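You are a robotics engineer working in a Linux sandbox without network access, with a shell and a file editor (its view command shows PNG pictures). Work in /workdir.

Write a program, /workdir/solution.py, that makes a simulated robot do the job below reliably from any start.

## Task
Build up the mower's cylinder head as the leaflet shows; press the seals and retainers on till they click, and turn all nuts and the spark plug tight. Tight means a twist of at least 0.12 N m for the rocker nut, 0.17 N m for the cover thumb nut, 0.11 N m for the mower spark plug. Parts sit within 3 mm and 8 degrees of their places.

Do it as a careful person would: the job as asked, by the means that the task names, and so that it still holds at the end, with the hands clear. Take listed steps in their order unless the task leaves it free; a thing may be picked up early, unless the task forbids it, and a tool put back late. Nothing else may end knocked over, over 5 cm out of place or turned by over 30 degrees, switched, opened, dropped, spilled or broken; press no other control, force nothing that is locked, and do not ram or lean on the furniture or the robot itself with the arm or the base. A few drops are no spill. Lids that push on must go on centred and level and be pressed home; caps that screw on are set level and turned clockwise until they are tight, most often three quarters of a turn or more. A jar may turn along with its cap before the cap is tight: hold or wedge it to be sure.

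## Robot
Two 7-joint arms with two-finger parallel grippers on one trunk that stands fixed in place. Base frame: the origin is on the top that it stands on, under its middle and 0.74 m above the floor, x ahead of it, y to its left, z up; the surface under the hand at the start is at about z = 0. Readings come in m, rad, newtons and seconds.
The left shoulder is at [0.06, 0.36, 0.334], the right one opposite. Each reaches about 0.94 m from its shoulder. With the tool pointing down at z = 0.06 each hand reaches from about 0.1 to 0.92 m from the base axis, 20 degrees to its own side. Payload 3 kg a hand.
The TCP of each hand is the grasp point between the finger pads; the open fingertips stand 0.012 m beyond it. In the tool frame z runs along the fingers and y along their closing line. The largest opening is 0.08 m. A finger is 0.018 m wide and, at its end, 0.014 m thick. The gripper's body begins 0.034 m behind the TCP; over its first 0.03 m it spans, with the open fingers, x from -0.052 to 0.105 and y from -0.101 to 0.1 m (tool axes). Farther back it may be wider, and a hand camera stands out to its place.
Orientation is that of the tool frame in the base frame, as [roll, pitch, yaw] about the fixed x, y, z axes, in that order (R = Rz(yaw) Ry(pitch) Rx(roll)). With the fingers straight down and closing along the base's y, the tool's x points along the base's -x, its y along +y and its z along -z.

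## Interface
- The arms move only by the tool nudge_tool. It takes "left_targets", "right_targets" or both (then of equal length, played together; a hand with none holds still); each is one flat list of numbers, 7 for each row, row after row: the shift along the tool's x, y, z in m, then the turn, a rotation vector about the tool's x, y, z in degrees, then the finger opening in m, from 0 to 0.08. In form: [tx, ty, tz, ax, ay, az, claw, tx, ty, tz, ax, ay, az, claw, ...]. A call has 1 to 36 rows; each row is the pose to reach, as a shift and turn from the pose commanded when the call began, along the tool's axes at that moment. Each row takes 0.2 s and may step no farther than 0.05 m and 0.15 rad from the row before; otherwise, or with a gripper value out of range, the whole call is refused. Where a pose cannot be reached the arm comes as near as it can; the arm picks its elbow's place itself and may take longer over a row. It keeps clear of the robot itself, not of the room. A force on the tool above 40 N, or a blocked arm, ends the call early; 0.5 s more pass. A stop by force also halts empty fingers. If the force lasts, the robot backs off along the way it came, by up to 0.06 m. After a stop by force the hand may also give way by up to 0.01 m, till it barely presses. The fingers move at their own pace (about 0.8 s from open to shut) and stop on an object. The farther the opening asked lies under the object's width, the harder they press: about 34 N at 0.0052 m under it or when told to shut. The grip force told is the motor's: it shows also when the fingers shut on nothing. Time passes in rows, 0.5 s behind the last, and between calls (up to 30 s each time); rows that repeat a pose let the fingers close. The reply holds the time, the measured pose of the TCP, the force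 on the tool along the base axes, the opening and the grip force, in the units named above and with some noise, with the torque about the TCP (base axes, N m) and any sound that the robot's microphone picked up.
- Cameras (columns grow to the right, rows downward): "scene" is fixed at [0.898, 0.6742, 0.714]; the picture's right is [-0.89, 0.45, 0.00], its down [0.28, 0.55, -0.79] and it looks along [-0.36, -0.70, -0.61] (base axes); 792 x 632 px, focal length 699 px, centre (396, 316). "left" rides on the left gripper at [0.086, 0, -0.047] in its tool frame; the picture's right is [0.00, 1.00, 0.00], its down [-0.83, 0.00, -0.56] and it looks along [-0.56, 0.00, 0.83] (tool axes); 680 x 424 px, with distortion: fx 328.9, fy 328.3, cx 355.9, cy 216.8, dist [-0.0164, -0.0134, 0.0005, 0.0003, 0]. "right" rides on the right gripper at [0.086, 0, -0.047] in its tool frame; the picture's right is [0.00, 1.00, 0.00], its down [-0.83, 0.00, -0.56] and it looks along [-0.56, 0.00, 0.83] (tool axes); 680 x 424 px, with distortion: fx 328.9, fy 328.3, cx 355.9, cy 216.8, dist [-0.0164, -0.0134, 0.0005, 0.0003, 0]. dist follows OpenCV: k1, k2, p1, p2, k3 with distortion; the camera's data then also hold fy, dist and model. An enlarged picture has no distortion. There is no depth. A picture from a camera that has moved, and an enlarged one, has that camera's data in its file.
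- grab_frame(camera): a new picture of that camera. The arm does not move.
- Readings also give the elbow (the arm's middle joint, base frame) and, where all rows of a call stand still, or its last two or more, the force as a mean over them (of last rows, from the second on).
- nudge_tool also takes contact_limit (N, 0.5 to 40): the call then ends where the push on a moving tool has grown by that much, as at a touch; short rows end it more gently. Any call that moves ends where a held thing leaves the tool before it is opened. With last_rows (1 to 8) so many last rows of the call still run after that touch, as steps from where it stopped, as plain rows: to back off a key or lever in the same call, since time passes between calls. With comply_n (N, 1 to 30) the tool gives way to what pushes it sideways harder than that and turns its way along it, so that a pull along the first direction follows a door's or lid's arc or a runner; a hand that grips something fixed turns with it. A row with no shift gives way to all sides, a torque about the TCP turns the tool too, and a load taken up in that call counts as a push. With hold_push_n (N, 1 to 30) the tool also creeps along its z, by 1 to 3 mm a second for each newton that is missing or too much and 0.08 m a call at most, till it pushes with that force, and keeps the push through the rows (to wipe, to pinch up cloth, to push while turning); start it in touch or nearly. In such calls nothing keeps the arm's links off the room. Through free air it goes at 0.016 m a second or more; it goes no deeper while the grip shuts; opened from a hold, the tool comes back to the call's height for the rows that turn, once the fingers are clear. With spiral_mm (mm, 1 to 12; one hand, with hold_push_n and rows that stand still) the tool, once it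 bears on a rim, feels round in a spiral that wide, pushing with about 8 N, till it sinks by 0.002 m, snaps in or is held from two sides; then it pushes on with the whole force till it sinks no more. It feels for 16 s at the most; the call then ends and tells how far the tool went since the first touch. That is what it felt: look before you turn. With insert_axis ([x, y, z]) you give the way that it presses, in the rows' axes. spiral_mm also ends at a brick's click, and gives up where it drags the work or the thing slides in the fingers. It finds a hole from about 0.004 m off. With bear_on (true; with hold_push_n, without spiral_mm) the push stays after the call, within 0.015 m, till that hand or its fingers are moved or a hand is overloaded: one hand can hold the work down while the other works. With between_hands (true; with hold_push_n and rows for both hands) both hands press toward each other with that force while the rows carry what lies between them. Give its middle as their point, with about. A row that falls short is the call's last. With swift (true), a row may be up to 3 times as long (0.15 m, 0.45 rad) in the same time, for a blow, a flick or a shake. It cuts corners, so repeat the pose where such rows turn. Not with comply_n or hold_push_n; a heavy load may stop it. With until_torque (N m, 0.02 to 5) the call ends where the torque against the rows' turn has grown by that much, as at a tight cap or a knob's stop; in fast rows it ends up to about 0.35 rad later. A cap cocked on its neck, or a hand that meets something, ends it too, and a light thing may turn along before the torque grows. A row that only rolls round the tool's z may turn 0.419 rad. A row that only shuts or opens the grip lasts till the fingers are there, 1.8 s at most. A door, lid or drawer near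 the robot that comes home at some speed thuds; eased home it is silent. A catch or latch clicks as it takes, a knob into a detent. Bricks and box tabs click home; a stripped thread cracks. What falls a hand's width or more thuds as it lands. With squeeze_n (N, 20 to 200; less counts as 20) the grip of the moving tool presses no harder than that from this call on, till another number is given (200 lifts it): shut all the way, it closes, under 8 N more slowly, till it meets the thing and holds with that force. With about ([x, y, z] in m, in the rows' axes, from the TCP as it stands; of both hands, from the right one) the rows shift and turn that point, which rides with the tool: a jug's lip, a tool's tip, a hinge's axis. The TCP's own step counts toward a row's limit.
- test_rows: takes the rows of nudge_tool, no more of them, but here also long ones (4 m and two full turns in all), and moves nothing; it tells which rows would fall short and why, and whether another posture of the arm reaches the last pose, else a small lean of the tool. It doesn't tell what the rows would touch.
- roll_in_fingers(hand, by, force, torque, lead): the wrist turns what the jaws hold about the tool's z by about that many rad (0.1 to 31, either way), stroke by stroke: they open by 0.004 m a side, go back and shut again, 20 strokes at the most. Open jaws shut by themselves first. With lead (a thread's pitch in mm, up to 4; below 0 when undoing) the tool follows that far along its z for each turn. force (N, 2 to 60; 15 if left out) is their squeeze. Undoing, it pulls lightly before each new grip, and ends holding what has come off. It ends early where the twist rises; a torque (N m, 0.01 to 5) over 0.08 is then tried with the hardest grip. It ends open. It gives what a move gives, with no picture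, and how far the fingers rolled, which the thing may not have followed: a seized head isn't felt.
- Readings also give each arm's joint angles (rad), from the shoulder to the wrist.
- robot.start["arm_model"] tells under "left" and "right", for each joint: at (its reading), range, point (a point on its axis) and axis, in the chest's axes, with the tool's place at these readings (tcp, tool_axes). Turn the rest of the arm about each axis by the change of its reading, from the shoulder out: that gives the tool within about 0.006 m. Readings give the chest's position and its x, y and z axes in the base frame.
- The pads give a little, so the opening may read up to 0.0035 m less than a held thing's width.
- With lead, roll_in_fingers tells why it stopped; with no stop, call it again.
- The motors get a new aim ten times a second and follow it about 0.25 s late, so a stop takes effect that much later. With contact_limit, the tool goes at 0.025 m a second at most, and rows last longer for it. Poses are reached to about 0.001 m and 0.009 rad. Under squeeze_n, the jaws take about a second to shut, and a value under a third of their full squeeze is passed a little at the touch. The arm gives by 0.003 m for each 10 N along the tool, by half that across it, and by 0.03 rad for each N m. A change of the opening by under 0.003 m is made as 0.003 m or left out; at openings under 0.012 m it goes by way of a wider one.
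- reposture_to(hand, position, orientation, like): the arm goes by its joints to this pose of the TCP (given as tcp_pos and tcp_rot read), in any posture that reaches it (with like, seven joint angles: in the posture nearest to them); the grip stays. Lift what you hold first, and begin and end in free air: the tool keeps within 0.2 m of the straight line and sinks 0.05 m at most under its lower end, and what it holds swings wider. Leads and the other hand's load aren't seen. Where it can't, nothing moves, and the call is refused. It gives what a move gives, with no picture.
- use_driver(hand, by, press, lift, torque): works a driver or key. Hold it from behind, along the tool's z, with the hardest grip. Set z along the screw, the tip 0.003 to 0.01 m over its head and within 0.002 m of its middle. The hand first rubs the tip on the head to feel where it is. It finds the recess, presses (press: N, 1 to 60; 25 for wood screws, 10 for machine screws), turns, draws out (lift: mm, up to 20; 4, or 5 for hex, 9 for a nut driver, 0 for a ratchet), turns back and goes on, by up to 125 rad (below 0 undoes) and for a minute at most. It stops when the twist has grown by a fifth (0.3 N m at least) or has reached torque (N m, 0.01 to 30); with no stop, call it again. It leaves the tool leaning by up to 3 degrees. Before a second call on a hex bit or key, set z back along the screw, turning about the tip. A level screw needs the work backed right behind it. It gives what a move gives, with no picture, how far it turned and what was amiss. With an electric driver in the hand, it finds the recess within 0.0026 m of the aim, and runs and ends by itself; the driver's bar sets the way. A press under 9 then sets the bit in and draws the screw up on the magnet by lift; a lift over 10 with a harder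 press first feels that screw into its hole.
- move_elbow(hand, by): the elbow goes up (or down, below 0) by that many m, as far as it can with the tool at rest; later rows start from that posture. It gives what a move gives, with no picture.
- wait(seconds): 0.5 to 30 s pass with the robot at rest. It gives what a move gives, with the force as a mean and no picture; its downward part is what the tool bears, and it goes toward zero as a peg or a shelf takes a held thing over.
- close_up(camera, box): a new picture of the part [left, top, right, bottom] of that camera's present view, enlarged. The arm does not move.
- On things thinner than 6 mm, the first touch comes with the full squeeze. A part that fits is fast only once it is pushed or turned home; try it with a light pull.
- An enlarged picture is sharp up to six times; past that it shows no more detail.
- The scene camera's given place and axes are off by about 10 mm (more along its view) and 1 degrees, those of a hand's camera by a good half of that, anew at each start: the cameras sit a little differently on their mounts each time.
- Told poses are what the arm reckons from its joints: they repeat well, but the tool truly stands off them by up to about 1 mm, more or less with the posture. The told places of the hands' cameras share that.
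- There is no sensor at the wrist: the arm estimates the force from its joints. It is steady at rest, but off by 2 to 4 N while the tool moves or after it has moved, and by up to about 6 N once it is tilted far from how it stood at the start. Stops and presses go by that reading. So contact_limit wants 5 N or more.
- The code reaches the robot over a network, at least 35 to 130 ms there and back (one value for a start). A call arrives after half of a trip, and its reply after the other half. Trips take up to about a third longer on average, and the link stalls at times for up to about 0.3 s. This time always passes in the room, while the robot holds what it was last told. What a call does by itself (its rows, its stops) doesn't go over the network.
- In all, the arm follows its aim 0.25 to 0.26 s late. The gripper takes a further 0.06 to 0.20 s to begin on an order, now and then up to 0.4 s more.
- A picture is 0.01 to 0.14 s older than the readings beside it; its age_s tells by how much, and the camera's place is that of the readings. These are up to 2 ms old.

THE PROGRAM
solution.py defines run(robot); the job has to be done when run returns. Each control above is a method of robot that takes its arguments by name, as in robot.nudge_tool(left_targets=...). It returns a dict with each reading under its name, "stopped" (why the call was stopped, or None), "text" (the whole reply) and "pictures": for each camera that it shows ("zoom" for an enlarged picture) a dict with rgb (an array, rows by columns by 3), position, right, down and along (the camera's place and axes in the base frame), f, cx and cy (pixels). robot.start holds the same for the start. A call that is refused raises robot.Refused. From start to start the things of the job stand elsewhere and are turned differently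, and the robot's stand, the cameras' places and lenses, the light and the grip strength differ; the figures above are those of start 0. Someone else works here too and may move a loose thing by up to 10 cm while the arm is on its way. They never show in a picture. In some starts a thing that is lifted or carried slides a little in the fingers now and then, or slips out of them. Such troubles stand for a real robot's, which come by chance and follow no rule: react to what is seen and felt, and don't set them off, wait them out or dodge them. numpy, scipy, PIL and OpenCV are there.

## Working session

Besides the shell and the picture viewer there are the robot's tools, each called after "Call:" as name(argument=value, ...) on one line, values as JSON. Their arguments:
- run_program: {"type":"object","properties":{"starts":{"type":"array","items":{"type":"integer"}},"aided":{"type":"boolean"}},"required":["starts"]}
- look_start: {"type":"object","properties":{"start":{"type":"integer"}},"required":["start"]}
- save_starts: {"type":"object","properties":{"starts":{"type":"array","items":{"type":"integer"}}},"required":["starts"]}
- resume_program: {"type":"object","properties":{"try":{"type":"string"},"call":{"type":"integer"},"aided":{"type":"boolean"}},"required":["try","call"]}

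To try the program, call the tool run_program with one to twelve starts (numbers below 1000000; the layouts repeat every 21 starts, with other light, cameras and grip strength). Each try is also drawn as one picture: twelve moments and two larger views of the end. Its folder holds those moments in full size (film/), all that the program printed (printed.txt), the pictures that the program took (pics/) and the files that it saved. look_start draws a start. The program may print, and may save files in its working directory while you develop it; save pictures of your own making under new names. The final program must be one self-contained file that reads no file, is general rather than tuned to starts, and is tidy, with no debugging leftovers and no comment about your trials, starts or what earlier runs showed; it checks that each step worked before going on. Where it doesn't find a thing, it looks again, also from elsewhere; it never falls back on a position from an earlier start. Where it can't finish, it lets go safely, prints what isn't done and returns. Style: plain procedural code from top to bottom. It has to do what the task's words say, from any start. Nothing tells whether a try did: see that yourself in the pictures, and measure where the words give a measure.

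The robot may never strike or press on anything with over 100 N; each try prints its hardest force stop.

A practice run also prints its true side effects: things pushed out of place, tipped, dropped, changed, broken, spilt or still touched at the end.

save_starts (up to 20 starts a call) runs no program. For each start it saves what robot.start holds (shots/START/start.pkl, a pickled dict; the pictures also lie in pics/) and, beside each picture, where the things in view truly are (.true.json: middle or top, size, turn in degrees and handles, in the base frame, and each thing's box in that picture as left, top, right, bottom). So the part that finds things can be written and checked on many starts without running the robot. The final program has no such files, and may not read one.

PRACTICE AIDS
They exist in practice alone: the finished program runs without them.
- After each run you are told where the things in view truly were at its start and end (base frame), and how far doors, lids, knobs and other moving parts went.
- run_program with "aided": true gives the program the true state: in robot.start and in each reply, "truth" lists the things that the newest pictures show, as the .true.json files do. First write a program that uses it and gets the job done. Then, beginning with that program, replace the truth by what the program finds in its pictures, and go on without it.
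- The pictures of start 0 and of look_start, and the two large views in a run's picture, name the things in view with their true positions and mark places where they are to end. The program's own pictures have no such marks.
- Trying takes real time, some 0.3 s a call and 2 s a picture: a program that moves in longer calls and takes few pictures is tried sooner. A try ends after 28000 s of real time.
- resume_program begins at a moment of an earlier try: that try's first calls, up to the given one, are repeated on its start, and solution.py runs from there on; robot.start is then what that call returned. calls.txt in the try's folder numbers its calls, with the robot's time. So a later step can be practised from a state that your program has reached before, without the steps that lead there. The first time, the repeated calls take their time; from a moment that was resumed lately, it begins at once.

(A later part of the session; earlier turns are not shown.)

```bash
cd /workdir; cat src/g_fit.py
```

```text
# ---------------------------------------------------------------- fitting parts

# In the leaflet's order: the part, the hand, its place on the head, and the tool's yaw there.
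STEPS = (
    [(kind, 'left', -30, 26 * s, 0) for kind in ('seal', 'spring', 'retainer') for s in BOTH]
    + [('plate', 'left', 12, 0, 0)]
    + [(kind, 'left', u, 26 * s, 0) for kind, u in (('pushrod', 24), ('rocker', 0), ('rocker nut', 0)) for s in BOTH]
    + [('gasket', 'right', 0, 0, 90), ('cover', 'right', 0, 0, 90), ('thumb nut', 'right', 0, -80, 90),
       ('thumb nut', 'left', 0, 80, -90), ('plug', 'left', 94, 0, 0)])

PRESSED = {'seal': 9, 'retainer': 12}  # the opening at which the fingertips bear on them

# Height of the TCP over the deck, the tool's tilt, the turn of one stroke, the turns that run the
# part down and draw it tight, and the twist wanted in N m.
THREADS = {
    'rocker nut': dict(height=72.5, tilt=0, sweep=270, turns=8.2, twist=0.12),
    'thumb nut': dict(height=46, tilt=0, sweep=70, turns=7.4, twist=0.17),
    'plug': dict(height=18, tilt=PLUG_TILT, sweep=84, turns=6.3, twist=0.11),
}


def seat_for(axis, kind, height):
    """The load's pose on its place at a height, turned so that the tool has the yaw meant for it."""
    grip_yaw = yaw_of(inv(state['load']['held']))
    if kind in LARGE:
        grip_yaw = 90 if grip_yaw > 0 else -90
    return axis @ pose(z=height, yaw=0 if kind in ('plate', 'rocker') else -grip_yaw)


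def set_on(hand, kind, axis):
    """Carries the load to its place and lowers it as far as the hand gets it."""
    part = PARTS[kind]
    for _ in range(3):
        hover = seat_for(axis, kind, part['entry'] + 3)
        above = raised(hover, 10) @ inv(state['load']['held'])
        travel(hand, above, height=carrying_height(kind))
        if wound_up(hand):
            note('UNWIND', state[hand + '_joint angles'])  #dev
            park(hand)
            travel(hand, above, height=carrying_height(kind) + 20)
        state['offered'] = True
        look_in_hand()
        settle(hand, hover @ inv(state['load']['held']), 0.5)
        check_grip(hand, kind)
        note('hover', place_of(inv(hover) @ tcp(hand) @ state['load']['held']), place_of(state['load']['held']))  #dev
        if kind == 'gasket' or lower(seat_for(axis, kind, part['rest'])) or state['clicked']:
            return
        move(hand, raised(hover, 10) @ inv(state['load']['held']), step=10)
    raise Trouble('the %s does not go down onto its place' % kind)


def press(hand, kind, axis, height):
    """Pushes a seal or a retainer from a height down its stem with the fingertips until it clicks."""
    top = max(piece['top'] for piece in SHAPES[kind]) + TIP
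    over = axis @ tool(z=height + top + 8)
    for _ in range(2):
        if state['clicked']:
            return
        move(hand, over)
        jaws(hand, PRESSED[kind])
        settle(hand, over)
        feel(hand, axis @ tool(z=PARTS[kind]['seat'] + top - 2))
        for _ in range(30):
            stopped = play_rows(hand, [[0, 0, 1.6, 0, 0, 0, PRESSED[kind]]] * 2)['stopped']
            left = (inv(axis) @ tcp(hand))[2, 3] - top - PARTS[kind]['seat']
            firm = stopped or state[hand + '_ft_force'][2] > 34
            if state['clicked'] or firm or left < -5:
                break
        note('pressed', state['clicked'], left, state[hand + '_ft_force'])  #dev
        move(hand, raised(over, 12), step=10)
    if not state['clicked'] and not (firm and abs(left) < 2):
        raise Trouble('the %s did not click' % kind)


def turned_about(axis, frame, angle):
    """A pose turned clockwise about an upright axis."""
    return axis @ pose(yaw=-angle) @ inv(axis) @ frame


def start_thread(hand, kind, axis):
    """Turns a nut or the plug in the hand until a light pull shows that its thread has taken."""
    for _ in range(3):
        start = tcp(hand)
        follow(hand, [turned_about(axis, start, angle) for angle in range(7, 36, 7)])
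        turned = tcp(hand)
        follow(hand, [raised(turned, 4)] * 3)
        rise = tcp(hand)[2, 3] - turned[2, 3]
        note('pull', rise, state[hand + '_ft_force'])  #dev
        check_grip(hand, kind)
        if rise < 2.2:
            play_rows(hand, [[*(-4 * tcp(hand)[2, :3]), 0, 0, 0, 0]])
            return
        settle(hand, raised(start, 5))
        if not lower(seat_for(axis, kind, PARTS[kind]['rest'])):
            break
    raise Trouble('the thread of the %s does not take' % kind)


def stroke_start(hand, kind, axis, sweep):
    """Where a stroke begins. The long ones on the rocker nuts use most of the wrist's range."""
    middle = axis @ tool(z=THREADS[kind]['height'], tilt=THREADS[kind]['tilt'])
    return turned_about(axis, middle, wrist_roll(hand, middle) * (kind == 'rocker nut') - sweep / 2)


def turning_rows(tilt, sweep, step, opening):
    """Rows that turn a tilted tool clockwise about the vertical."""
    down = np.array([-np.sin(np.radians(tilt)), 0, np.cos(np.radians(tilt))])
    return [[0, 0, 0, *(down * angle), opening] for angle in np.linspace(0, sweep, int(np.ceil(sweep / step)) + 1)]


def run_down(hand, kind, axis, turns):
    """Grips, turns, lets go and turns back, for so many turns. On a tight part the full grip slips."""
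    tilt, sweep = THREADS[kind]['tilt'], THREADS[kind]['sweep']
    step, opening = 8.4 if tilt else 24, PARTS[kind]['width'] + 8
    stroke = turning_rows(tilt, sweep, step, 0) + turning_rows(tilt, sweep, step, opening)[::-1]
    start, left, stops = stroke_start(hand, kind, axis, sweep), int(np.ceil(turns * 360 / sweep)), 0
    while left > 0 and stops < 6:
        if state['opening'][hand] == 0:
            jaws(hand, opening)
        settle(hand, start, 1.2)
        if not alike(tcp(hand), start, 3.5, 5):
            park(hand)
            raise Trouble('the %s arm is too cramped to turn the %s' % (hand, kind))
        count = min(36 // len(stroke), left) if left > 8 else 1
        if play_rows(hand, stroke * count)['stopped']:
            stops += 1
            jaws(hand, opening)
        else:
            left -= count
        note('stroke', left, state['robot'].spin(kind, axis))  #dev


def resists(hand, kind, axis):
    """Whether a slow stroke on a nut meets the twist that is wanted."""
    thread = THREADS[kind]
    settle(hand, stroke_start(hand, kind, axis, 60), 1.2)
    jaws(hand, 0)
    check_grip(hand, kind)
    stopped = play_rows(hand, turning_rows(0, 60, 10, 0)[1:], until_torque=thread['twist'])['stopped']
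    jaws(hand, PARTS[kind]['width'] + 8)
    note('resists', bool(stopped), state['robot'].spin(kind, axis))  #dev
    return bool(stopped)


def flats_resist(hand, axis):
    """Turns the plug by its hexagon. Once it is tight, its corners pry the jaws apart."""
    start = axis @ tool(z=-8, yaw=30, tilt=40)
    jaws(hand, 36)
    settle(hand, raised(start, max(0, tcp(hand)[2, 3] - start[2, 3])), 1.2)
    feel(hand, start, 8)
    settle(hand, start, 1.2)
    play_rows(hand, [[0] * 7] * 2, squeeze_n=26)
    widths = [width(hand)]
    while len(widths) < 11 and widths[-1] < min(widths) + 1.3:
        play(hand, [turned_about(axis, start, 7 * len(widths))])
        widths.append(width(hand))
    play_rows(hand, [[0, 0, 0, 0, 0, 0, 36]], squeeze_n=200)
    note('flats', widths, state['robot'].spin('plug', axis))  #dev
    if not 19 < min(widths) < 24:
        raise Trouble('the hexagon of the plug is not between the fingers')
    return widths[-1] >= min(widths) + 1.3


def screw(hand, kind, axis):
    """Turns a nut or the plug, which the hand has set on its thread, until it is tight."""
    start_thread(hand, kind, axis)
    release(8)
    run_down(hand, kind, axis, THREADS[kind]['turns'])
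    if kind == 'plug':
        if not any(flats_resist(hand, axis) for _ in range(8)):
            raise Trouble('the plug does not come tight')
        return
    for _ in range(2):
        if not any(resists(hand, kind, axis) for _ in range(8)):
            raise Trouble('the %s does not come tight' % kind)
        run_down(hand, kind, axis, 0.5)


def painted(shot, kind, frame):
    """How much of a part's upper rim has its colour in a picture. Steel and black parts always pass."""
    if kind not in LOOKS or LOOKS[kind][0] == 'neutral':
        return 1.0
    face = SHAPES[kind][0]
    pixels = project(shot, apply(frame, at_height(face['points'] - 2 * face['normals'], face['top'])))
    return cv2.remap(coloured(shot, LOOKS[kind][0]), pixels[None].astype(np.float32), None, cv2.INTER_LINEAR).mean()


def in_place(frame, seat):
    error = inv(seat) @ frame
    return norm(error[:2, 3]) < 2.5 and abs(error[2, 3]) < 3.6 and angle_between(frame, seat) < 5


def locate(hand, kind, seat):
    """Looks for a part on or over its seat, from other sides too if need be. Gives its pose or None."""
    part, others = PARTS[kind], fixtures(hand)
    lifts = [0] if kind in LARGE else np.arange(0, part['entry'] - part['seat'] + 5, 7)
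    spread = (0.7, 0.7, 3, 2, 2, 8 if kind == 'plug' else 3 * (kind in TURNED))
    target = place_of(seat) * [1, 1, 0] + [0, 0, DECK + 30]
    best, least = None, 0.5
    for turn in (0, 55, -55):
        if turn or norm(place_of(tcp(hand)) - target) > 150:
            try:
                travel(hand, aim(hand, target, 270 if kind in LARGE else 220, turn, 15), 40, 250)
            except Trouble:
                continue
        else:
            move(hand, raised(tcp(hand), 55))
        shot = picture(hand, np.vstack([around(kind, seat, 12), around(kind, raised(seat, lifts[-1]), 0)]))
        for lift in lifts:
            frame, match = max((fit([shot], kind, raised(seat, lift) @ pose(yaw=yaw), spread, 4, others=others)
                                for yaw in ((0, 15, 30, 45) if kind == 'plug' else (0,))), key=lambda entry: entry[1])
            colour = painted(shot, kind, frame)
            if lift == 0 or match > 0.5: seen('seated', shot, kind, frame, match, others, seat, [*turn_of(inv(seat) @ frame), colour])  #dev
            if match > 0.5 and colour > 0.15 and in_place(frame, seat):
                return frame
            if match > least and colour > 0.15 and kind not in LARGE:
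                best, least = frame, match
    return best


def free_hand(hand):
    """Puts down what a hand still holds, or else opens it, and lifts it clear."""
    load = state['load']
    if load and load['hand'] == hand:
        try:
            load['width'] = max(width(hand), 5)
            check_grip(hand, load['kind'])
            put_down(hand)
        except SETBACKS:
            if width(hand) > 3:
                feel(hand, raised(tcp(hand), -tcp(hand)[2, 3]))
            lose(load['kind'], tcp(hand) @ load['held'])
        state['load'] = None
    if tcp(hand)[2, 3] < 230 or state['opening'][hand] == 0:
        jaws(hand, min(80, width(hand) + 10))
        move(hand, raised(tcp(hand), max(0, 230 - tcp(hand)[2, 3])))


def bring(hand, kind, axis, found):
    """Gets a part onto its place and makes it fast. found is its pose if it is on the head already."""
    if found is not None and kind in PRESSED:
        travel(hand, axis @ tool(z=90), height=carrying_height(kind))
        press(hand, kind, axis, (inv(axis) @ found)[2, 3] + 2)
        return
    if found is not None and kind in THREADS:
        goal = axis @ tool(z=max((inv(axis) @ found)[2, 3] + PARTS[kind]['grip'], THREADS[kind]['height']),
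                           tilt=THREADS[kind]['tilt'])
        travel(hand, raised(goal, 40), PARTS[kind]['width'] + 8, carrying_height(kind))
        close_on(hand, dict(kind=kind, pose=raised(axis, (inv(axis) @ found)[2, 3])), goal)
        lower(seat_for(axis, kind, PARTS[kind]['rest']))
    elif found is not None:
        thing = dict(kind=kind, pose=found)
        plan = plan_grip(hand, thing)
        if not plan:
            raise Trouble('the %s sits askew and cannot be taken again' % kind)
        take(hand, thing, *plan)
        set_on(hand, kind, axis)
    else:
        fetch(hand, kind)
        set_on(hand, kind, axis)
    if kind in THREADS:
        screw(hand, kind, axis)
        return
    release(13 if kind in LARGE else 8.5)
    if kind in PRESSED:
        press(hand, kind, axis, PARTS[kind]['rest'])


def fit_part(kind, hand, u, v, yaw):
    """One step of the leaflet, tried again as long as there is hope."""
    axis = state['head'][hand] @ pose(u, v, 0, yaw)
    seat = state['head'][hand] @ pose(u, v, PARTS[kind]['seat'])
    state.update(clicked=False, offered=False)
    found, fast, searches = None, False, 0
    for attempt in range(10):
        if attempt == 2:
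            state['fallen'].add(kind)
        try:
            bring(hand, kind, axis, found)
            fast = True
        except SETBACKS as trouble:
            print('Setback in fitting the %s: %s.' % (kind, trouble))
            note('CRASH', __import__('traceback').format_exc().replace('\n', '|')) if not isinstance(trouble, Trouble) else 0  #dev
            note('TROUBLE', trouble, state['robot'].truth(kind, True))  #dev
            act('grab_frame', camera='scene')  #dev
            note('  truth', state['robot'].truth(kind, True))  #dev
            searches += isinstance(trouble, Missing)
            if searches == 3:
                raise
            fast = state['clicked'] or kind not in PRESSED and kind not in THREADS
            for either in HANDS:
                free_hand(either)
        if state['offered'] or state['lost'] and norm((state['lost'][1] - place_of(seat))[:2]) < 70:
            use(hand)
            found = locate(hand, kind, seat)
            state['offered'] = found is not None
            if found is not None:
                state['lost'] = None
            elif not state['lost']:
                lose(kind, seat)
            if found is not None and fast and in_place(found, seat):
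                note('DONE', kind, state['robot'].truth(kind))  #dev
                state['fitted'].append((kind, inv(state['head'][hand]) @ seat))
                return
            note('DOUBT', kind, found is not None, state['robot'].truth(kind))  #dev
    raise Trouble('the %s could not be fitted' % kind)


def run(robot):
    """Does the steps of the leaflet one by one, and leaves both hands empty and clear."""
    begin(robot)
    try:
        state['wanted'] = {step[0] for step in STEPS}
        survey()
        for index, step in enumerate(STEPS):
            state['wanted'] = {later[0] for later in STEPS[index:]}
            note('STEP', *step)  #dev
            fit_part(*step)
    except SETBACKS as trouble:
        print('Stopped: %s.' % trouble)
        note('STOPPED', __import__('traceback').format_exc().replace('\n', '|'))  #dev
    for hand in HANDS:
        try:
            free_hand(hand)
            park(hand)
        except SETBACKS as trouble:
            print('The %s hand is not parked: %s.' % (hand, trouble))
    missing = [step[0] for step in STEPS[len(state['fitted']):]]
    print('Not done: %s.' % ', '.join(missing) if missing else 'The cylinder head is built up.')
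```

```bash
cd /workdir; cat harness.py; cat dev.py | head -150; ls runs; cat ed.py; cat t27.py
```

```text
"""Development only: wraps the robot so that replies are logged, and replays such logs."""
import pickle, time, cv2, numpy as np, importlib.util, sys, os, traceback
def load(path='/workdir/prog.py'):
    spec=importlib.util.spec_from_file_location('prog',path); m=importlib.util.module_from_spec(spec); spec.loader.exec_module(m); return m
def pack(r):
    r=dict(r)
    if r.get('pictures'):
        r['pictures']={k:dict(p,rgb=cv2.imencode('.png',np.ascontiguousarray(p['rgb']))[1]) for k,p in r['pictures'].items()}
    return r
def unpack(r):
    r=dict(r)
    if r.get('pictures'): r['pictures']={k:dict(p,rgb=cv2.imdecode(p['rgb'],1)) for k,p in r['pictures'].items()}
    return r
class Logged:
    def __init__(s,robot):
        s._r=robot; s.start=robot.start; s.Refused=robot.Refused; s._f=open('replies.pkl','wb'); s.n=0; s.clock=0; s.last=robot.start
        pickle.dump(('start',{},pack(robot.start)),s._f)
    def __getattr__(s,name):
        def f(**kw):
            try: r=getattr(s._r,name)(**kw)
            except s.Refused as e:
                pickle.dump((name,kw,{'refused':str(e)}),s._f); s._f.flush(); raise
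            s.n+=1; s.clock=r.get('clock',s.clock); s.last=r
            pickle.dump((name,kw,pack(r)),s._f); s._f.flush(); return r
        return f
def records(d):
    f=open(os.path.join(d,'replies.pkl'),'rb')
    while True:
        try: yield pickle.load(f)
        except EOFError: return
class End(BaseException): pass
class Replay:
    class Refused(Exception): pass
    def __init__(s,d):
        s._it=records(d); s.start=unpack(next(s._it)[2]); s.n=0; s.clock=0; s.last=s.start
    def __getattr__(s,name):
        def f(**kw):
            try: n,k,r=next(s._it)
            except StopIteration: raise End('log ends')
            if n!=name: raise End(f'diverged at call {s.n+1}: log has {n}, program asks {name}')
            if 'refused' in r: raise s.Refused(r['refused'])
            s.n+=1; s.clock=r.get('clock',s.clock); s.last=unpack(r); return s.last
        return f
def overlay(P,shot,kind,frame,others=(),text='',k=1):
    im=cv2.resize(np.ascontiguousarray(shot['rgb'][:,:,::-1]),None,fx=k,fy=k,interpolation=cv2.INTER_CUBIC) if k!=1 else np.ascontiguousarray(shot['rgb'][:,:,::-1])
    pts,al,w=P.outline(shot,kind,frame,others)
    if len(pts):
        px,n=P.drawn(shot,frame,pts,al); off,tr=P.nearest_edges(shot,px,n,2.5)
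        for a,o,t in zip(px,off,tr): cv2.circle(im,tuple(int(round(q)) for q in (a+.5)*k-.5),2,(0,255,0) if t>0 and abs(o)<2 else (0,0,255),-1)
    cv2.putText(im,text,(4,22),0,0.75,(0,255,255),2)
    return im
def mont(ims,cols,path,sc=1):
    ims=[cv2.resize(i,None,fx=sc,fy=sc,interpolation=cv2.INTER_AREA) for i in ims]
    h=max(i.shape[0] for i in ims); w=max(i.shape[1] for i in ims)
    M=np.zeros((-(-len(ims)//cols)*h,cols*w,3),np.uint8)
    for k,i in enumerate(ims): M[k//cols*h:k//cols*h+i.shape[0],k%cols*w:k%cols*w+i.shape[1]]=i
    cv2.imwrite(path,M)
NAMES={'seal':'stem seal','spring':'valve spring','retainer':'spring retainer','plate':'guide plate','rocker':'rocker arm','rocker nut':'rocker nut','pushrod':'pushrod','gasket':'cork gasket','cover':'rocker cover','thumb nut':'cover thumb nut','plug':'spark plug'}
def _truth(s,kind,every=False):
    return [([round(c*1000) for c in t['centre']],t['yaw'],t['tilt'],[round(c*1000) for c in t['foot_top_z']]) for t in s.last.get('truth') or [] if NAMES[kind] in t['name'] and (every or t['centre'][2]>.06)]
Logged.truth=_truth; Replay.truth=_truth
def _spin(s,kind,axis):
    T=[t for t in s.truth(kind) if np.hypot(*(np.array(t[0][:2])-axis[:2,3]))<6]
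    return f'{T[0][1]:.0f}/{T[0][3][0]}' if T else '-'
Logged.spin=_spin; Replay.spin=_spin
def fmt(x):
    if isinstance(x,np.ndarray): return '['+' '.join(f'{v:.1f}' for v in x.ravel())+']'
    if isinstance(x,(float,np.floating)): return f'{x:.2f}'
    if isinstance(x,list) and x and isinstance(x[0],(float,np.floating)): return '['+' '.join(f'{v:.2f}' for v in x)+']'
    return str(x)
def attach(P,robot,log='log.txt',fits='fits.pkl'):
    f=open(log,'w'); g=open(fits,'wb'); t0=time.time()
    def note(*a): f.write(f'{robot.n:4d} {robot.clock:6.0f} {time.time()-t0:5.0f} '+' '.join(fmt(x) for x in a)+'\n'); f.flush()
    def seen(tag,shot,kind,frame,match,others,guess,extra=''):
        note(tag,kind,match,frame[:3,3]-guess[:3,3],extra)
        pickle.dump(dict(tag=tag,kind=kind,frame=frame,match=match,guess=guess,others=[dict(kind=o['kind'],pose=o['pose']) for o in others],mount=dict(P.state['mount']),head=dict(P.state['head']),tint=dict(P.state['table_tint']),shot={k:v for k,v in shot.items() if k in('hand','wide','opening','tool','call','f','fy','cx','cy','dist')}),g); g.flush()
    P.note=note; P.seen=seen
def fits(P,d):
    """the logged fits of a run, with their pictures"""
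    F=[]; g=open(os.path.join(d,'fits.pkl'),'rb')
    while True:
        try: F.append(pickle.load(g))
        except EOFError: break
    want={f['shot']['call'] for f in F}; pics={}; n=0
    for name,kw,r in records(d):
        if name=='start' or 'refused' in r: continue
        n+=1
        if n in want: pics[n]=list(r['pictures'].values())[0]['rgb']
    for f in F: f['png']=pics[f['shot']['call']]; f['dir']=d
    return F
def shot_of(P,f):
    s=dict(f['shot']); s['rgb']=cv2.imdecode(f['png'],1); s['smooth']=cv2.GaussianBlur(s['rgb'].astype(np.float32),(0,0),1.); P.state['mount']=dict(f['mount']); P.state['head']=f['head']; P.state['table_tint']=f.get('tint',{}); return s
import numpy as np, pickle, time, cv2
from scipy.spatial.transform import Rotation as Rot
R0=np.diag([-1.,1,-1])
class S: robot=None; last={}; log=[]
def init(robot):
    S.robot=robot; S.last=dict(robot.start); S.log=[]
def call(name,**kw):
    t=time.time()
    r=getattr(S.robot,name)(**kw)
    S.last.update({k:v for k,v in r.items() if k!='pictures'})
    r['wall']=time.time()-t
    return r
def pose(h):
    return np.array(S.last[h+'_tcp_pos']), Rot.from_euler('xyz',S.last[h+'_tcp_rot']).as_matrix()
def ori(yaw=0,tilt=0,side=0):
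    return Rot.from_euler('z',yaw,degrees=True).as_matrix()@R0@Rot.from_euler('yx',[tilt,side],degrees=True).as_matrix()
def goto(h,p,R=None,w=None,step=0.045,hold=0,**kw):
    p0,Rc=pose(h)
    if R is None: R=Rc
    if w is None: w=S.last[h+'_gripper_width']
    d=Rc.T@(np.array(p)-p0); rv=Rot.from_matrix(Rc.T@R).as_rotvec()
    n=int(max(1,np.ceil(np.linalg.norm(d)/step),np.ceil(np.linalg.norm(rv)/0.14)))
    rows=[]
    for i in list(range(1,n+1))+[n]*hold:
        rows+=[float(x) for x in list(d*i/n)+list(np.degrees(rv)*i/n)+[min(0.08,w)]]
    return call('nudge_tool',**{h+'_targets':rows},**kw)
def view(h,target,dist,yaw,tilt,side=0,w=0.08):
    R=ori(yaw,tilt,side)
    cam=np.array(target)-R@np.array([-0.56,0,0.83])*dist
    return goto(h,cam-R@np.array([0.086,0,-0.047]),R,w)
def zoom(cam,box):
    return call('close_up',camera=cam,box=[float(b) for b in box])['pictures']['zoom']
def brief(r,h='left'):
    return ' '.join(f'{k.replace(h+"_","")}={r[k]}' for k in r if k in('clock','stopped') or (k.startswith(h) and 'elbow' not in k and 'joint' not in k))+f' wall={r["wall"]:.1f}'
def snap(h,box=None,tag=''):
    p=call('grab_frame',camera=h)['pictures'][h] if box is None else zoom(h,box)
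    p=dict(p); p['tcp'],p['R']=pose(h); p['tag']=tag; p['hand']=h; p['w']=S.last[h+'_gripper_width']; p['q']=S.last[h+'_joint angles']
    S.log.append(p); return p
def box(c,v,k):
    c=min(max(c,340/k),680-340/k); v=min(max(v,212/k),424-212/k); return [max(0,c-340/k),max(0,v-212/k),min(680,c+340/k),min(424,v+212/k)]
def settle(t=0.5): return call('wait',seconds=t)
def save(): pickle.dump(S.log,open('log.pkl','wb'))
def rz(a):
    c,s=np.cos(a),np.sin(a); return np.array([[c,-s,0],[s,c,0],[0,0,1.]])
SKIP=('text','truth','pictures','wall','clock','chest position','chest axes','mean force')
def show(t,r,h='left'):
    ex={k:v for k,v in r.items() if k not in SKIP and not k.startswith(('left_','right_')) and 'joints allow' not in k and v is not None}
    print(t,r['clock'],(np.array(r[h+'_tcp_pos'])*1000).round(1),r[h+'_tcp_rot'],'F',r[h+'_ft_force'],'M',r[h+'_moment'],'w',r[h+'_gripper_width'],r[h+'_grasp_force'],ex or '')
    return r
def rel(h,d,w,n=1,hold=0,**kw):
    R=pose(h)[1]; d=R.T@np.array(d,float); rows=[]
    for i in list(range(1,n+1))+[n]*hold: rows+=[float(x) for x in d*i/n]+[0,0,0,w]
    return call('nudge_tool',**{h+'_targets':rows},**kw)
def exact(h,p,R,w,tol=0.0003):
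    for i in range(3):
        r=goto(h,p,R,w,hold=2)
        if np.linalg.norm(pose(h)[0]-p)<tol: break
    return r
H0=np.array([.41583,-.06012,.0855]); HY=0.005
def hp(u,v,z): return H0+rz(HY)@np.array([u,v,z])
def truth(names):
    T=call('grab_frame',camera='scene')['truth']
    for t in T:
        if any(n in t['name'] for n in names): print('   truth',t['name'],t['centre'],t['yaw'],t['tilt'],t['foot_top_z'])
def pick(h,xy,ztip,yaw,wopen,wshut=0.0,tag='',**kw):
    R=ori(yaw); p=np.array([xy[0],xy[1],ztip+0.012])
    goto(h,[*pose(h)[0][:2],0.22],None,None); goto(h,[xy[0],xy[1],0.22],R,wopen); goto(h,p+[0,0,.04],R,wopen); show('down',exact(h,p,R,wopen),h)
    snap(h,box(345,340,2.6),tag+' open')
    show('shut',rel(h,[0,0,0],wshut,hold=4,**kw),h)
    snap(h,box(345,340,2.6),tag+' shut')
    show('lift',rel(h,[0,0,0.2-ztip],wshut,n=6),h)
def setdown(h,uv,zentry,zseat,tip,yaw,wopen,tag,w=0.0,lim=6):
    R=ori(yaw); off=tip+0.012
    goto(h,hp(*uv,.13+max(0,off-.03)),R,w)
    show('hover',exact(h,hp(*uv,zentry+off+.004),R,w),h); snap(h,box(345,340,2.6),tag+' hover')
    d=zentry+.004-zseat+0.003
    r=show('desc',rel(h,[0,0,-d],w,n=int(d/.005)+1,contact_limit=lim),h); print('   bottom at',round((pose(h)[0][2]-H0[2]-off)*1000,1)); snap(h,box(345,340,2.6),tag+' desc')
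    if pose(h)[0][2]-H0[2]-off>zseat+.004:
        show('spiral',rel(h,[0,0,0],w,n=3,hold_push_n=8,spiral_mm=3),h); print('   bottom at',round((pose(h)[0][2]-H0[2]-off)*1000,1))
    if wopen: show('open',rel(h,[0,0,0],wopen,hold=2),h)
def press(h,uv,ztop,yaw,tag,w=0.009):
    R=ori(yaw)
    goto(h,hp(*uv,ztop+.012+.005),R); exact(h,hp(*uv,ztop+.012+.005),R,w); 
    show('touch',rel(h,[0,0,-.015],w,n=4,contact_limit=6),h); print('   top at',round((pose(h)[0][2]-H0[2]-.012)*1000,1)); snap(h,box(345,340,2.6),tag+' touch')
    for i in range(12):
        r=show('press',rel(h,[0,0,-.0016],w,n=1,hold=1),h)
        if r.get('heard') or r['stopped'] or r[h+'_ft_force'][2]>33: break
    show('up',rel(h,[0,0,.07],w,n=3),h)
def turn(h,deg,w,n=1,hold=0,dz=0,pre=0,**kw):
    rows=[]
    for i in [0]*pre+list(range(1,n+1))+[n]*hold: rows+=[0,0,dz*i/n,0,0,deg*i/n,w]
    return call('nudge_tool',**{h+'_targets':[float(x) for x in rows]},**kw)
def tr(name,h='left',zmin=.06):
    T=call('grab_frame',camera=h)['truth']
    return [(t['yaw'],t['foot_top_z'][0]) for t in T if name in t['name'] and t['centre'][2]>zmin]
def sh(t,r,x='',h='left'):
    print(t,r['clock'],(np.array(r[h+'_tcp_pos'])*1000).round(1),'yaw %.1f'%((np.degrees(r[h+'_tcp_rot'][2]))%360-180),'q7',r[h+'_joint angles'][6],'F',r[h+'_ft_force'],'M',r[h+'_moment'],'w',r[h+'_gripper_width'],r.get('heard',''),(r['stopped'] or '')[:70],x,'wall %.1f'%r['wall'],flush=True)
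    return r
def T(name,h='right'):
    return [(t['centre'],t['yaw'],t['tilt'],t['foot_top_z']) for t in call('grab_frame',camera=h)['truth'] if name in t['name'] and t['centre'][2]>.045]
def path(h,poses,**kw):
    p0,R0_=pose(h); rows=[]
    for p,R,w in poses: rows+=[*(R0_.T@(p-p0)),*np.degrees(Rot.from_matrix(R0_.T@R).as_rotvec()),w]
    return call('nudge_tool',**{h+'_targets':[float(x) for x in rows]},**kw)
002_start0
003_start0
004_start0
005_start0
006_start0
007_start0
008_start0
009_start0
010_start0
011_start0
012_start0
013_start0
014_start0
015_start0
015_start1
015_start2
015_start3
015_start4
015_start5
016_start0
017_start0
018_start0
019_start2
019_start5
019_start7
019_start9
020_start1
020_start2
020_start5
020_start9
021_start1
021_start22
021_start43
021_start64
022_start1
022_start43
023_start15
023_start2
023_start5
023_start9
024_start3
024_start4
024_start6
024_start8
025_start10
025_start11
025_start12
025_start13
026_start0
027_start14
027_start16
027_start17
027_start19
028_start18
028_start26
028_start34
028_start85
029_start21
029_start23
029_start24
029_start31
029_start33
029_start35
029_start36
029_start40
030_start25
030_start27
030_start28
030_start29
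030_start30
030_start32
030_start37
030_start38
031_start100
031_start101
031_start102
031_start103
031_start105
031_start106
031_start107
031_start108
031_start109
031_start110
031_start27
031_start37
032_start211
032_start212
032_start213
032_start214
032_start215
032_start216
032_start217
032_start218
032_start219
032_start220
032_start221
032_start225
def sub(path,old,new):
    import glob
    path=glob.glob('/workdir/src/%s_*.py'%path)[0] if len(path)==1 else path
    s=open(path).read(); assert s.count(old)==1,(path,old,s.count(old)); open(path,'w').write(s.replace(old,new))
"""re-rates logged examinations of given kinds in given runs"""
import harness,pickle,sys,numpy as np,glob,time
P=harness.load(); S=P.state; P.note=P.seen=lambda *a:0
kinds=sys.argv[1].split(',')
for d in sorted(sum((glob.glob('runs/%s*'%a) for a in sys.argv[2:]),[])):
    L=open(d+'/log.txt').read()
    if not any('examined '+k in L for k in kinds): continue
    F=[f for f in harness.fits(P,d) if f['tag']=='examine' and f['kind'] in kinds]; G=[]
    for f in F:
        if G and f['kind']==G[-1][0]['kind'] and np.allclose(f['frame'],G[-1][0]['frame']) and f['shot']['call']-G[-1][-1]['shot']['call']<5 and len(G[-1])<3: G[-1].append(f)
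        else: G.append([f])
    for g in G:
        shots=[harness.shot_of(P,f) for f in g]; f=g[0]; kind=f['kind']; spot=f['frame'][:3,3]; P.obstacles=lambda *a: f['others']; t=time.process_time()
        spot=np.array([*spot[:2],P.table_height(f['shot']['hand'])]) if kind in P.LARGE else spot; size=np.linalg.norm(P.SKINS[kind]-P.SKINS[kind].mean(0),axis=1).max(); log=[]; P.note=lambda *a: log.append(a)
        R=[P.rate(shots,kind,q,spot[2]) for q in P.attitudes(shots[0],kind,spot,size if kind in P.LARGE else 10+.4*size)]
        sc,b=max(R,key=lambda r:r[0]); old=[l.split('examined')[1] for l in L.split('\n') if 'examined' in l and int(l.split()[0])==g[-1]['shot']['call']]
        print(d[5:],g[-1]['shot']['call'],'spot',spot.round(),'new',round(sc),P.place_of(P.middle_of(kind,b['pose'])).round(1),round(P.angle_between(b['pose'],P.pose()),1),'floor',round(b['floor'],1),'old',old,[round(l[2],2) for l in log],round(time.process_time()-t),flush=True)
```

```bash
cd /workdir; for d in runs/02[89]* runs/03*; do grep -E "seated (gasket|cover)|(DONE|DOUBT) (gasket|cover)" $d/log.txt | sed "s|^|${d#runs/} |" | cut -c1-190; done | awk '{ $3="";$4=""; print }'
```

```text
028_start18 466   seated gasket 0.90 [0.8 1.1 3.2] [2.11 -0.14 0.03 0.51]
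028_start18 466   DONE gasket [([415, 41, 87], 90.0, 0, [85, 89])]
028_start18 487   seated cover 0.86 [-0.2 -0.8 -0.5] [-0.11 0.18 0.18 1.00]
028_start18 487   DONE cover [([415, 39, 138], 90.0, 0, [89, 186])]
028_start26 442   seated gasket 0.85 [0.0 -0.4 2.8] [2.09 -0.47 -0.35 0.55]
028_start26 442   DONE gasket [([415, 40, 87], 90.0, 0, [85, 89])]
028_start26 463   seated cover 0.85 [0.6 -0.1 -0.5] [-0.12 0.33 0.35 1.00]
028_start26 463   DONE cover [([415, 40, 138], 90.0, 0, [89, 186])]
028_start34 418   seated gasket 0.88 [0.2 0.6 2.8] [2.05 -0.23 -0.27 0.53]
028_start34 418   DONE gasket [([415, -59, 87], 90.0, 0, [85, 89])]
028_start34 436   seated cover 0.87 [-0.5 -0.1 -0.4] [-0.09 0.03 -0.34 1.00]
028_start34 436   DONE cover [([415, -60, 138], 90.0, 0, [89, 186])]
028_start85 485   seated gasket 0.93 [0.5 -0.1 0.7] [0.45 0.28 -0.21 0.73]
028_start85 485   DONE gasket [([415, 40, 87], 90.0, 0, [85, 89])]
028_start85 506   seated cover 0.91 [0.2 0.0 -0.4] [0.02 0.42 0.53 1.00]
028_start85 506   DONE cover [([415, 40, 138], 90.0, 0, [89, 186])]
029_start21 434   seated gasket 0.94 [-0.1 0.4 0.9] [0.47 0.24 -0.28 0.67]
029_start21 434   DONE gasket [([415, -60, 87], 90.0, 0, [85, 89])]
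029_start21 453   seated cover 0.90 [-0.2 0.8 -0.4] [-0.06 0.25 -0.21 1.00]
029_start21 453   DONE cover [([415, -59, 138], 90.0, 0, [89, 186])]
029_start23 472   seated gasket 0.90 [-0.2 -0.9 0.2] [0.41 0.10 -0.45 0.67]
029_start23 472   DONE gasket [([415, 39, 87], -90.0, 0, [85, 89])]
029_start23 491   seated cover 0.92 [0.3 0.6 -1.1] [-0.00 0.33 -0.10 1.00]
029_start23 491   DONE cover [([416, 40, 138], 90.0, 0, [89, 186])]
029_start24 490   seated gasket 0.89 [-0.1 -0.4 0.6] [0.45 0.24 0.51 0.73]
029_start24 490   DONE gasket [([415, 40, 87], 91.0, 0, [85, 89])]
029_start24 513   seated cover 0.85 [0.5 0.4 -0.6] [-0.04 0.24 0.24 1.00]
029_start24 513   DONE cover [([416, 40, 138], 90.0, 0, [89, 186])]
029_start31 436   seated gasket 0.89 [0.3 -0.9 0.3] [0.63 0.12 0.30 0.70]
029_start31 436   DONE gasket [([415, 39, 87], 90.0, 0, [85, 89])]
029_start31 457   seated cover 0.87 [-0.2 0.3 -0.5] [-0.00 -0.11 -0.11 1.00]
029_start31 457   DONE cover [([414, 40, 138], 90.0, 0, [89, 186])]
029_start33 438   seated gasket 0.92 [-0.3 -0.9 0.7] [0.52 0.11 -0.40 0.65]
029_start33 438   DONE gasket [([415, -61, 87], 90.0, 0, [85, 89])]
029_start33 458   seated cover 0.86 [0.7 -0.0 -0.4] [0.06 0.22 0.25 1.00]
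029_start33 458   DONE cover [([416, -60, 138], 90.0, 0, [89, 186])]
029_start35 424   seated gasket 0.87 [0.1 -0.3 2.2] [2.47 -0.00 0.30 0.54]
029_start35 424   DONE gasket [([415, 40, 87], -90.0, 0, [85, 89])]
029_start35 444   seated cover 0.88 [0.5 0.6 -0.5] [-0.14 -0.05 -0.17 1.00]
029_start35 444   DONE cover [([416, 41, 138], 90.0, 0, [89, 186])]
029_start36 543   seated gasket 0.42 [1.0 -1.1 -1.6] [-2.49 -0.91 -0.13 0.39]
029_start36 543   seated gasket 0.53 [0.6 -0.4 6.6] [1.30 -1.43 0.80 0.51]
029_start36 543   seated gasket 0.85 [-0.8 3.3 18.1] [-0.59 -0.08 0.62 0.71]
029_start36 543   seated gasket 0.68 [-0.8 1.5 21.4] [-1.36 0.91 1.03 0.43]
029_start36 545   seated gasket 0.61 [-1.1 0.1 -0.2] [-0.23 -0.32 0.36 0.79]
029_start36 545   DONE gasket [([414, 144, 104], 90.0, 0, [102, 106])]
029_start36 569   seated cover 0.87 [0.4 0.8 -0.4] [-0.09 0.07 0.33 1.00]
029_start36 569   DONE cover [([416, 140, 138], 90.0, 0, [89, 186])]
029_start40 489   seated gasket 0.88 [0.2 -0.9 2.5] [2.14 -0.16 0.00 0.62]
029_start40 489   DONE gasket [([415, -61, 87], 90.0, 0, [85, 89])]
029_start40 529   seated cover 0.93 [0.7 0.6 -1.2] [-0.36 0.38 0.12 1.00]
029_start40 529   DONE cover [([416, -59, 138], 90.0, 0, [89, 186])]
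030_start25 404   seated gasket 0.87 [0.4 0.2 2.8] [2.37 -0.21 -0.41 0.61]
030_start25 404   DONE gasket [([415, -59, 87], 90.0, 0, [85, 89])]
030_start25 424   seated cover 0.89 [0.9 0.5 -0.8] [-0.32 0.13 0.01 1.00]
030_start25 424   DONE cover [([416, -60, 138], 90.0, 0, [89, 186])]
030_start27 476   seated gasket 0.88 [0.9 -0.6 2.7] [2.10 -0.05 -0.11 0.52]
030_start27 476   DONE gasket [([415, -60, 87], 90.0, 0, [85, 89])]
030_start27 493   seated cover 0.85 [-0.4 0.4 -0.5] [0.07 0.19 0.21 1.00]
030_start27 493   DONE cover [([415, -60, 138], 90.0, 0, [89, 186])]
030_start28 403   seated gasket 0.85 [0.4 -1.0 2.5] [2.27 -0.06 -0.33 0.58]
030_start28 403   DONE gasket [([415, 40, 87], -90.0, 0, [85, 89])]
030_start28 420   seated cover 0.92 [0.5 0.7 -0.6] [-0.05 0.24 0.01 1.00]
030_start28 420   DONE cover [([416, 41, 138], 90.0, 0, [89, 186])]
030_start29 403   seated gasket 0.78 [0.7 -0.1 0.0] [0.15 0.07 -0.16 0.62]
030_start29 403   DONE gasket [([416, -60, 87], 90.0, 0, [85, 89])]
030_start29 420   seated cover 0.76 [0.7 -0.1 -0.7] [-0.08 0.05 -0.00 1.00]
030_start29 420   DONE cover [([416, -60, 138], 90.0, 0, [89, 186])]
030_start30 401   seated gasket 0.88 [0.3 -0.7 0.3] [0.48 0.32 -0.03 0.74]
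030_start30 401   DONE gasket [([416, -60, 87], 90.0, 0, [85, 89])]
030_start30 418   seated cover 0.80 [0.2 0.1 -0.7] [0.04 0.03 -0.13 1.00]
030_start30 418   DONE cover [([415, -60, 138], 90.0, 0, [89, 186])]
030_start37 508   seated gasket 0.83 [0.4 -0.5 2.9] [2.22 -0.06 -0.32 0.53]
030_start37 508   DONE gasket [([415, -60, 87], 90.0, 0, [85, 89])]
030_start37 526   seated cover 0.89 [-0.1 0.6 -0.1] [-0.01 0.16 -0.22 1.00]
030_start37 526   DONE cover [([415, -59, 138], 90.0, 0, [89, 186])]
030_start38 411   seated gasket 0.95 [-0.2 0.6 0.5] [0.33 0.28 0.05 0.69]
030_start38 411   DONE gasket [([415, -59, 87], 90.0, 0, [85, 89])]
030_start38 429   seated cover 0.84 [-0.2 0.1 -0.3] [0.11 0.16 0.13 1.00]
030_start38 429   DONE cover [([415, -60, 138], 90.0, 0, [89, 186])]
031_start101 419   seated gasket 0.73 [1.6 0.7 2.7] [-2.14 1.44 -1.19 0.69]
031_start101 419   DONE gasket [([417, -60, 96], 89.0, 6, [83, 110])]
031_start101 438   seated cover 0.73 [0.5 -0.5 -0.5] [0.10 0.20 -0.11 1.00]
031_start101 438   DONE cover [([416, -61, 138], 90.0, 0, [89, 186])]
031_start102 474   seated gasket 0.88 [0.3 0.1 0.2] [0.45 0.21 -0.19 0.70]
031_start102 474   DONE gasket [([415, 40, 87], 90.0, 0, [85, 89])]
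031_start102 495   seated cover 0.85 [0.6 -0.0 -0.3] [-0.03 0.17 -0.26 1.00]
031_start102 495   DONE cover [([416, 40, 138], 90.0, 0, [89, 186])]
031_start103 446   seated gasket 0.83 [0.5 -0.7 2.6] [2.38 0.20 -0.26 0.62]
031_start103 446   DONE gasket [([415, -61, 87], 90.0, 0, [85, 89])]
031_start103 464   seated cover 0.91 [0.1 0.4 -0.1] [0.04 0.24 -0.02 1.00]
031_start103 464   DONE cover [([415, -60, 138], 90.0, 0, [89, 186])]
031_start105 463   seated gasket 0.90 [0.1 -1.1 0.5] [0.66 0.38 0.23 0.63]
031_start105 463   DONE gasket [([415, -61, 87], 90.0, 0, [85, 89])]
031_start105 507   seated cover 0.90 [-0.2 0.2 -0.5] [-0.08 -0.02 -0.20 1.00]
031_start105 507   DONE cover [([415, -60, 138], 90.0, 0, [89, 186])]
031_start106 431   seated gasket 0.84 [-0.7 -0.2 2.8] [2.28 0.09 -0.23 0.54]
031_start106 431   DONE gasket [([415, 40, 87], 90.0, 0, [85, 89])]
031_start106 453   seated cover 0.84 [0.6 0.1 -0.6] [-0.24 0.46 -0.11 1.00]
031_start106 453   DONE cover [([416, 41, 138], 90.0, 0, [89, 186])]
031_start107 475   seated gasket 0.90 [-0.1 -0.9 0.3] [0.60 0.27 -0.06 0.65]
031_start107 475   DONE gasket [([415, 39, 87], -90.0, 0, [85, 89])]
031_start107 494   seated cover 0.96 [0.1 0.7 -0.2] [-0.06 0.05 -0.14 1.00]
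031_start107 494   DONE cover [([415, 41, 138], 90.0, 0, [89, 186])]
031_start108 419   seated gasket 0.88 [0.2 -0.3 0.7] [0.59 0.51 0.10 0.72]
031_start108 419   DONE gasket [([415, 40, 87], 90.0, 0, [85, 89])]
031_start108 441   seated cover 0.95 [0.6 0.9 -0.1] [0.12 0.14 0.04 1.00]
031_start108 441   DONE cover [([416, 41, 138], 90.0, 0, [89, 186])]
031_start109 429   seated gasket 0.90 [0.4 0.1 2.6] [2.29 0.05 -0.11 0.60]
031_start109 429   DONE gasket [([415, -60, 87], 90.0, 0, [85, 89])]
031_start109 448   seated cover 0.88 [0.1 0.8 -0.8] [0.02 0.33 -0.18 1.00]
031_start109 448   DONE cover [([415, -59, 138], 90.0, 0, [89, 186])]
031_start110 455   seated gasket 0.85 [0.5 0.0 2.3] [2.22 -0.40 -0.01 0.56]
031_start110 455   DONE gasket [([415, 41, 87], 90.0, 0, [85, 89])]
031_start110 478   seated cover 0.91 [0.4 1.1 -0.7] [-0.15 -0.00 0.15 1.00]
031_start110 478   DONE cover [([415, 41, 138], 90.0, 0, [89, 186])]
031_start27 636   seated gasket 0.84 [-0.2 -0.8 2.6] [1.93 -0.20 0.09 0.52]
031_start27 636   DONE gasket [([414, -60, 87], 90.0, 0, [85, 89])]
031_start27 656   seated cover 0.80 [-0.4 -0.1 -0.4] [-0.10 0.07 0.14 1.00]
031_start27 656   DONE cover [([414, -60, 138], 90.0, 0, [89, 186])]
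032_start211 651   seated gasket 0.15 [-0.7 -0.2 1.7] [-1.08 0.60 -1.98 0.56]
032_start211 653   seated gasket 0.37 [0.1 -0.2 -2.9] [-0.06 1.31 0.08 0.71]
032_start211 655   seated gasket 0.48 [-0.4 0.2 -3.0] [0.40 0.81 0.02 0.36]
032_start211 655   DOUBT gasket False [([414, 23, 135], 91.0, 26, [94, 177])]
032_start211 756   seated gasket 0.87 [0.2 -0.8 3.1] [2.04 -0.30 -0.33 0.52]
032_start211 756   DONE gasket [([415, 39, 87], -90.0, 0, [85, 89])]
032_start212 777   seated cover 0.91 [0.8 0.4 -4.7] [0.00 0.17 -0.05 1.00]
032_start212 779   seated cover 0.89 [0.1 -0.6 -3.3] [0.01 0.25 -0.10 1.00]
032_start212 779   DONE cover [([416, 41, 134], 90.0, 0, [85, 182])]
032_start213 621   seated gasket 0.87 [-0.7 -0.5 0.5] [0.24 0.37 -0.15 0.72]
032_start213 621   DONE gasket [([415, 39, 87], 90.0, 0, [85, 89])]
032_start213 667   seated cover 0.86 [-0.0 0.4 -0.5] [-0.12 0.12 0.01 1.00]
032_start213 667   DONE cover [([415, 40, 138], 90.0, 0, [89, 186])]
032_start214 761   seated gasket 0.37 [-0.0 -0.3 -3.9] [0.09 0.07 0.06 0.18]
032_start214 763   seated gasket 0.48 [0.1 0.0 -2.8] [-0.41 0.56 -0.23 0.12]
032_start214 765   seated gasket 0.45 [-0.0 -0.1 -2.7] [0.07 0.26 -0.15 0.06]
032_start214 765   DOUBT gasket False []
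032_start214 839   seated gasket 0.87 [-0.4 -0.6 0.4] [0.42 0.33 -0.04 0.73]
032_start214 839   DONE gasket [([415, -60, 87], 90.0, 0, [85, 89])]
032_start214 857   seated cover 0.89 [-0.4 -0.1 -0.4] [-0.55 0.04 -0.09 1.00]
032_start214 857   DONE cover [([415, -59, 138], 90.0, 0, [89, 186])]
032_start215 553   seated gasket 0.75 [1.1 0.4 1.3] [-0.89 0.78 -1.10 0.77]
032_start215 553   DONE gasket [([416, 40, 96], 89.0, 6, [83, 110])]
032_start215 575   seated cover 0.91 [0.3 -0.7 -0.3] [0.31 0.01 -0.20 1.00]
032_start215 575   DONE cover [([415, 39, 138], 90.0, 0, [89, 186])]
032_start216 549   seated gasket 0.86 [-0.3 -0.4 2.9] [2.52 -0.15 -0.02 0.55]
032_start216 549   DONE gasket [([415, -60, 87], -90.0, 0, [85, 89])]
032_start216 593   seated cover 0.88 [0.2 -0.2 0.9] [0.17 0.29 0.19 1.00]
032_start216 593   DONE cover [([416, -60, 138], 90.0, 0, [89, 186])]
032_start217 618   seated gasket 0.89 [0.2 0.9 2.7] [2.17 -0.24 -0.13 0.61]
032_start217 618   DONE gasket [([415, 41, 87], 90.0, 0, [85, 89])]
032_start217 641   seated cover 0.59 [-0.1 0.1 -1.9] [0.19 0.98 -0.44 1.00]
032_start217 641   DONE cover []
032_start218 705   seated gasket 0.42 [0.0 0.1 -3.9] [-0.85 -0.45 -0.04 0.28]
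032_start218 707   seated gasket 0.43 [-0.5 -0.0 -2.1] [-0.05 1.74 -0.22 0.42]
032_start218 709   seated gasket 0.56 [0.1 0.2 -3.1] [0.09 0.24 -0.14 0.41]
032_start218 709   DONE gasket [([393, -56, 98], 95.0, 16, [77, 119])]
032_start218 728   seated cover 0.37 [-0.3 -0.8 -6.3] [1.29 -1.58 0.42 1.00]
032_start218 730   seated cover 0.26 [-0.3 0.2 -2.0] [0.01 -1.93 0.97 1.00]
032_start218 732   seated cover 0.19 [-0.2 -0.1 -0.2] [0.95 -2.41 2.93 1.00]
032_start218 732   DOUBT cover False [([398, -57, 150], 94.0, 13, [86, 215])]
032_start219 511   seated gasket 0.40 [0.1 0.2 -2.5] [-1.03 0.07 0.15 0.41]
032_start219 513   seated gasket 0.31 [0.2 0.3 0.9] [-0.23 -0.12 -3.31 0.66]
032_start219 515   seated gasket 0.38 [0.4 0.3 2.5] [-1.71 -1.04 -0.51 0.93]
032_start219 515   DOUBT gasket False [([407, -54, 102], 95.0, 16, [82, 123])]
032_start219 600   seated gasket 0.50 [0.0 0.1 -2.8] [-0.74 -1.23 -0.09 0.12]
032_start219 602   seated gasket 0.49 [-0.0 -0.0 -3.0] [-0.50 0.59 -0.15 0.10]
032_start219 604   seated gasket 0.47 [-0.1 0.1 -3.1] [0.35 0.33 -0.17 0.11]
032_start219 604   DOUBT gasket False []
032_start219 657   seated gasket 0.85 [0.3 -0.4 -0.1] [0.50 0.51 -0.45 0.68]
032_start219 657   DONE gasket [([415, -60, 87], -90.0, 180, [85, 89])]
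032_start219 674   seated cover 0.43 [0.1 -0.3 -4.1] [1.20 -2.27 0.16 1.00]
032_start219 676   seated cover 0.37 [-0.0 0.1 -3.0] [0.06 -2.14 0.38 1.00]
032_start219 678   seated cover 0.26 [-0.1 0.1 2.0] [0.34 -2.14 -4.37 1.00]
032_start219 678   DOUBT cover False [([398, -54, 148], 89.0, 13, [87, 209])]
032_start219 706   seated cover 0.79 [0.1 0.2 -0.5] [-0.07 -0.11 0.11 1.00]
032_start219 706   DONE cover [([415, -60, 138], 90.0, 0, [89, 186])]
032_start220 564   seated gasket 0.38 [-0.1 0.1 -2.2] [0.16 -0.30 0.08 0.44]
032_start220 566   seated gasket 0.28 [-1.0 -0.0 2.4] [0.91 -0.07 0.13 0.65]
032_start220 568   seated gasket 0.22 [-2.4 0.2 -0.2] [0.35 -1.02 1.15 0.97]
032_start220 568   DOUBT gasket False [([410, 45, 103], 91.0, 16, [84, 123])]
032_start220 605   seated gasket 0.36 [0.1 0.1 -1.9] [0.30 0.42 -0.24 0.55]
032_start220 607   seated gasket 0.45 [0.0 -0.1 -1.4] [0.11 0.09 -0.14 0.52]
032_start220 609   seated gasket 0.32 [0.3 -0.1 3.5] [-0.34 -0.91 -0.01 0.63]
032_start220 609   DOUBT gasket False [([418, 49, 104], 93.0, 12, [89, 119])]
032_start220 637   seated gasket 0.90 [-0.2 -0.7 0.8] [0.43 0.42 -0.05 0.66]
032_start220 637   DONE gasket [([415, 39, 87], 90.0, 0, [85, 89])]
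032_start220 658   seated cover 0.65 [-0.2 -0.8 -3.4] [-0.60 0.50 -0.35 1.00]
032_start220 658   DONE cover []
032_start221 466   seated gasket 0.32 [0.3 -0.0 -0.6] [-0.07 0.15 0.77 0.54]
032_start221 468   seated gasket 0.39 [1.0 -0.1 6.3] [-0.92 -3.13 -1.35 0.79]
032_start221 470   seated gasket 0.46 [-0.8 0.0 -0.3] [-0.89 -0.42 -0.73 0.62]
032_start221 470   DOUBT gasket False [([410, -69, 103], 89.0, 16, [84, 122])]
032_start221 499   seated gasket 0.40 [0.0 -0.3 0.8] [0.04 0.62 1.01 0.50]
032_start221 501   seated gasket 0.39 [-1.8 -0.7 -1.9] [0.42 -0.32 -0.95 0.97]
032_start221 503   seated gasket 0.34 [-1.2 0.2 0.7] [-1.08 0.02 -1.29 0.74]
032_start221 503   DOUBT gasket False [([411, -64, 104], 90.0, 16, [85, 122])]
032_start221 530   seated gasket 0.60 [-0.8 0.6 4.6] [-2.91 -0.10 1.96 0.79]
032_start221 532   seated gasket 0.59 [-0.6 -0.0 -2.4] [1.05 0.97 -0.03 0.61]
032_start221 532   DONE gasket [([419, -60, 96], 93.0, 7, [81, 111])]
032_start221 550   seated cover 0.24 [-0.6 -1.0 -4.8] [0.05 1.42 0.30 1.00]
032_start221 552   seated cover 0.49 [0.1 0.1 -3.7] [-0.39 -1.14 -0.05 1.00]
032_start221 554   seated cover 0.50 [-0.3 -0.2 -3.2] [-1.36 -0.84 -0.09 1.00]
032_start221 554   DOUBT cover False []
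032_start225 506   seated gasket 0.89 [-2.1 0.7 9.0] [-5.43 -2.19 -1.68 0.79]
032_start225 508   seated gasket 0.89 [-1.6 0.9 7.8] [-4.47 -1.85 -1.44 0.99]
032_start225 510   seated gasket 0.94 [-2.1 0.8 9.3] [-4.72 -1.66 -1.47 1.00]
032_start225 510   DOUBT gasket False [([413, 141, 96], 88.0, 6, [82, 110])]
032_start225 808   seated gasket 0.92 [-0.8 -0.1 0.2] [0.06 -0.24 0.07 0.96]
032_start225 808   DONE gasket [([414, 140, 87], 90.0, 0, [85, 89])]
032_start225 855   seated cover 0.88 [0.9 0.2 -0.7] [-0.06 0.01 0.03 1.00]
032_start225 855   DONE cover [([416, 140, 138], 90.0, 0, [89, 186])]
```

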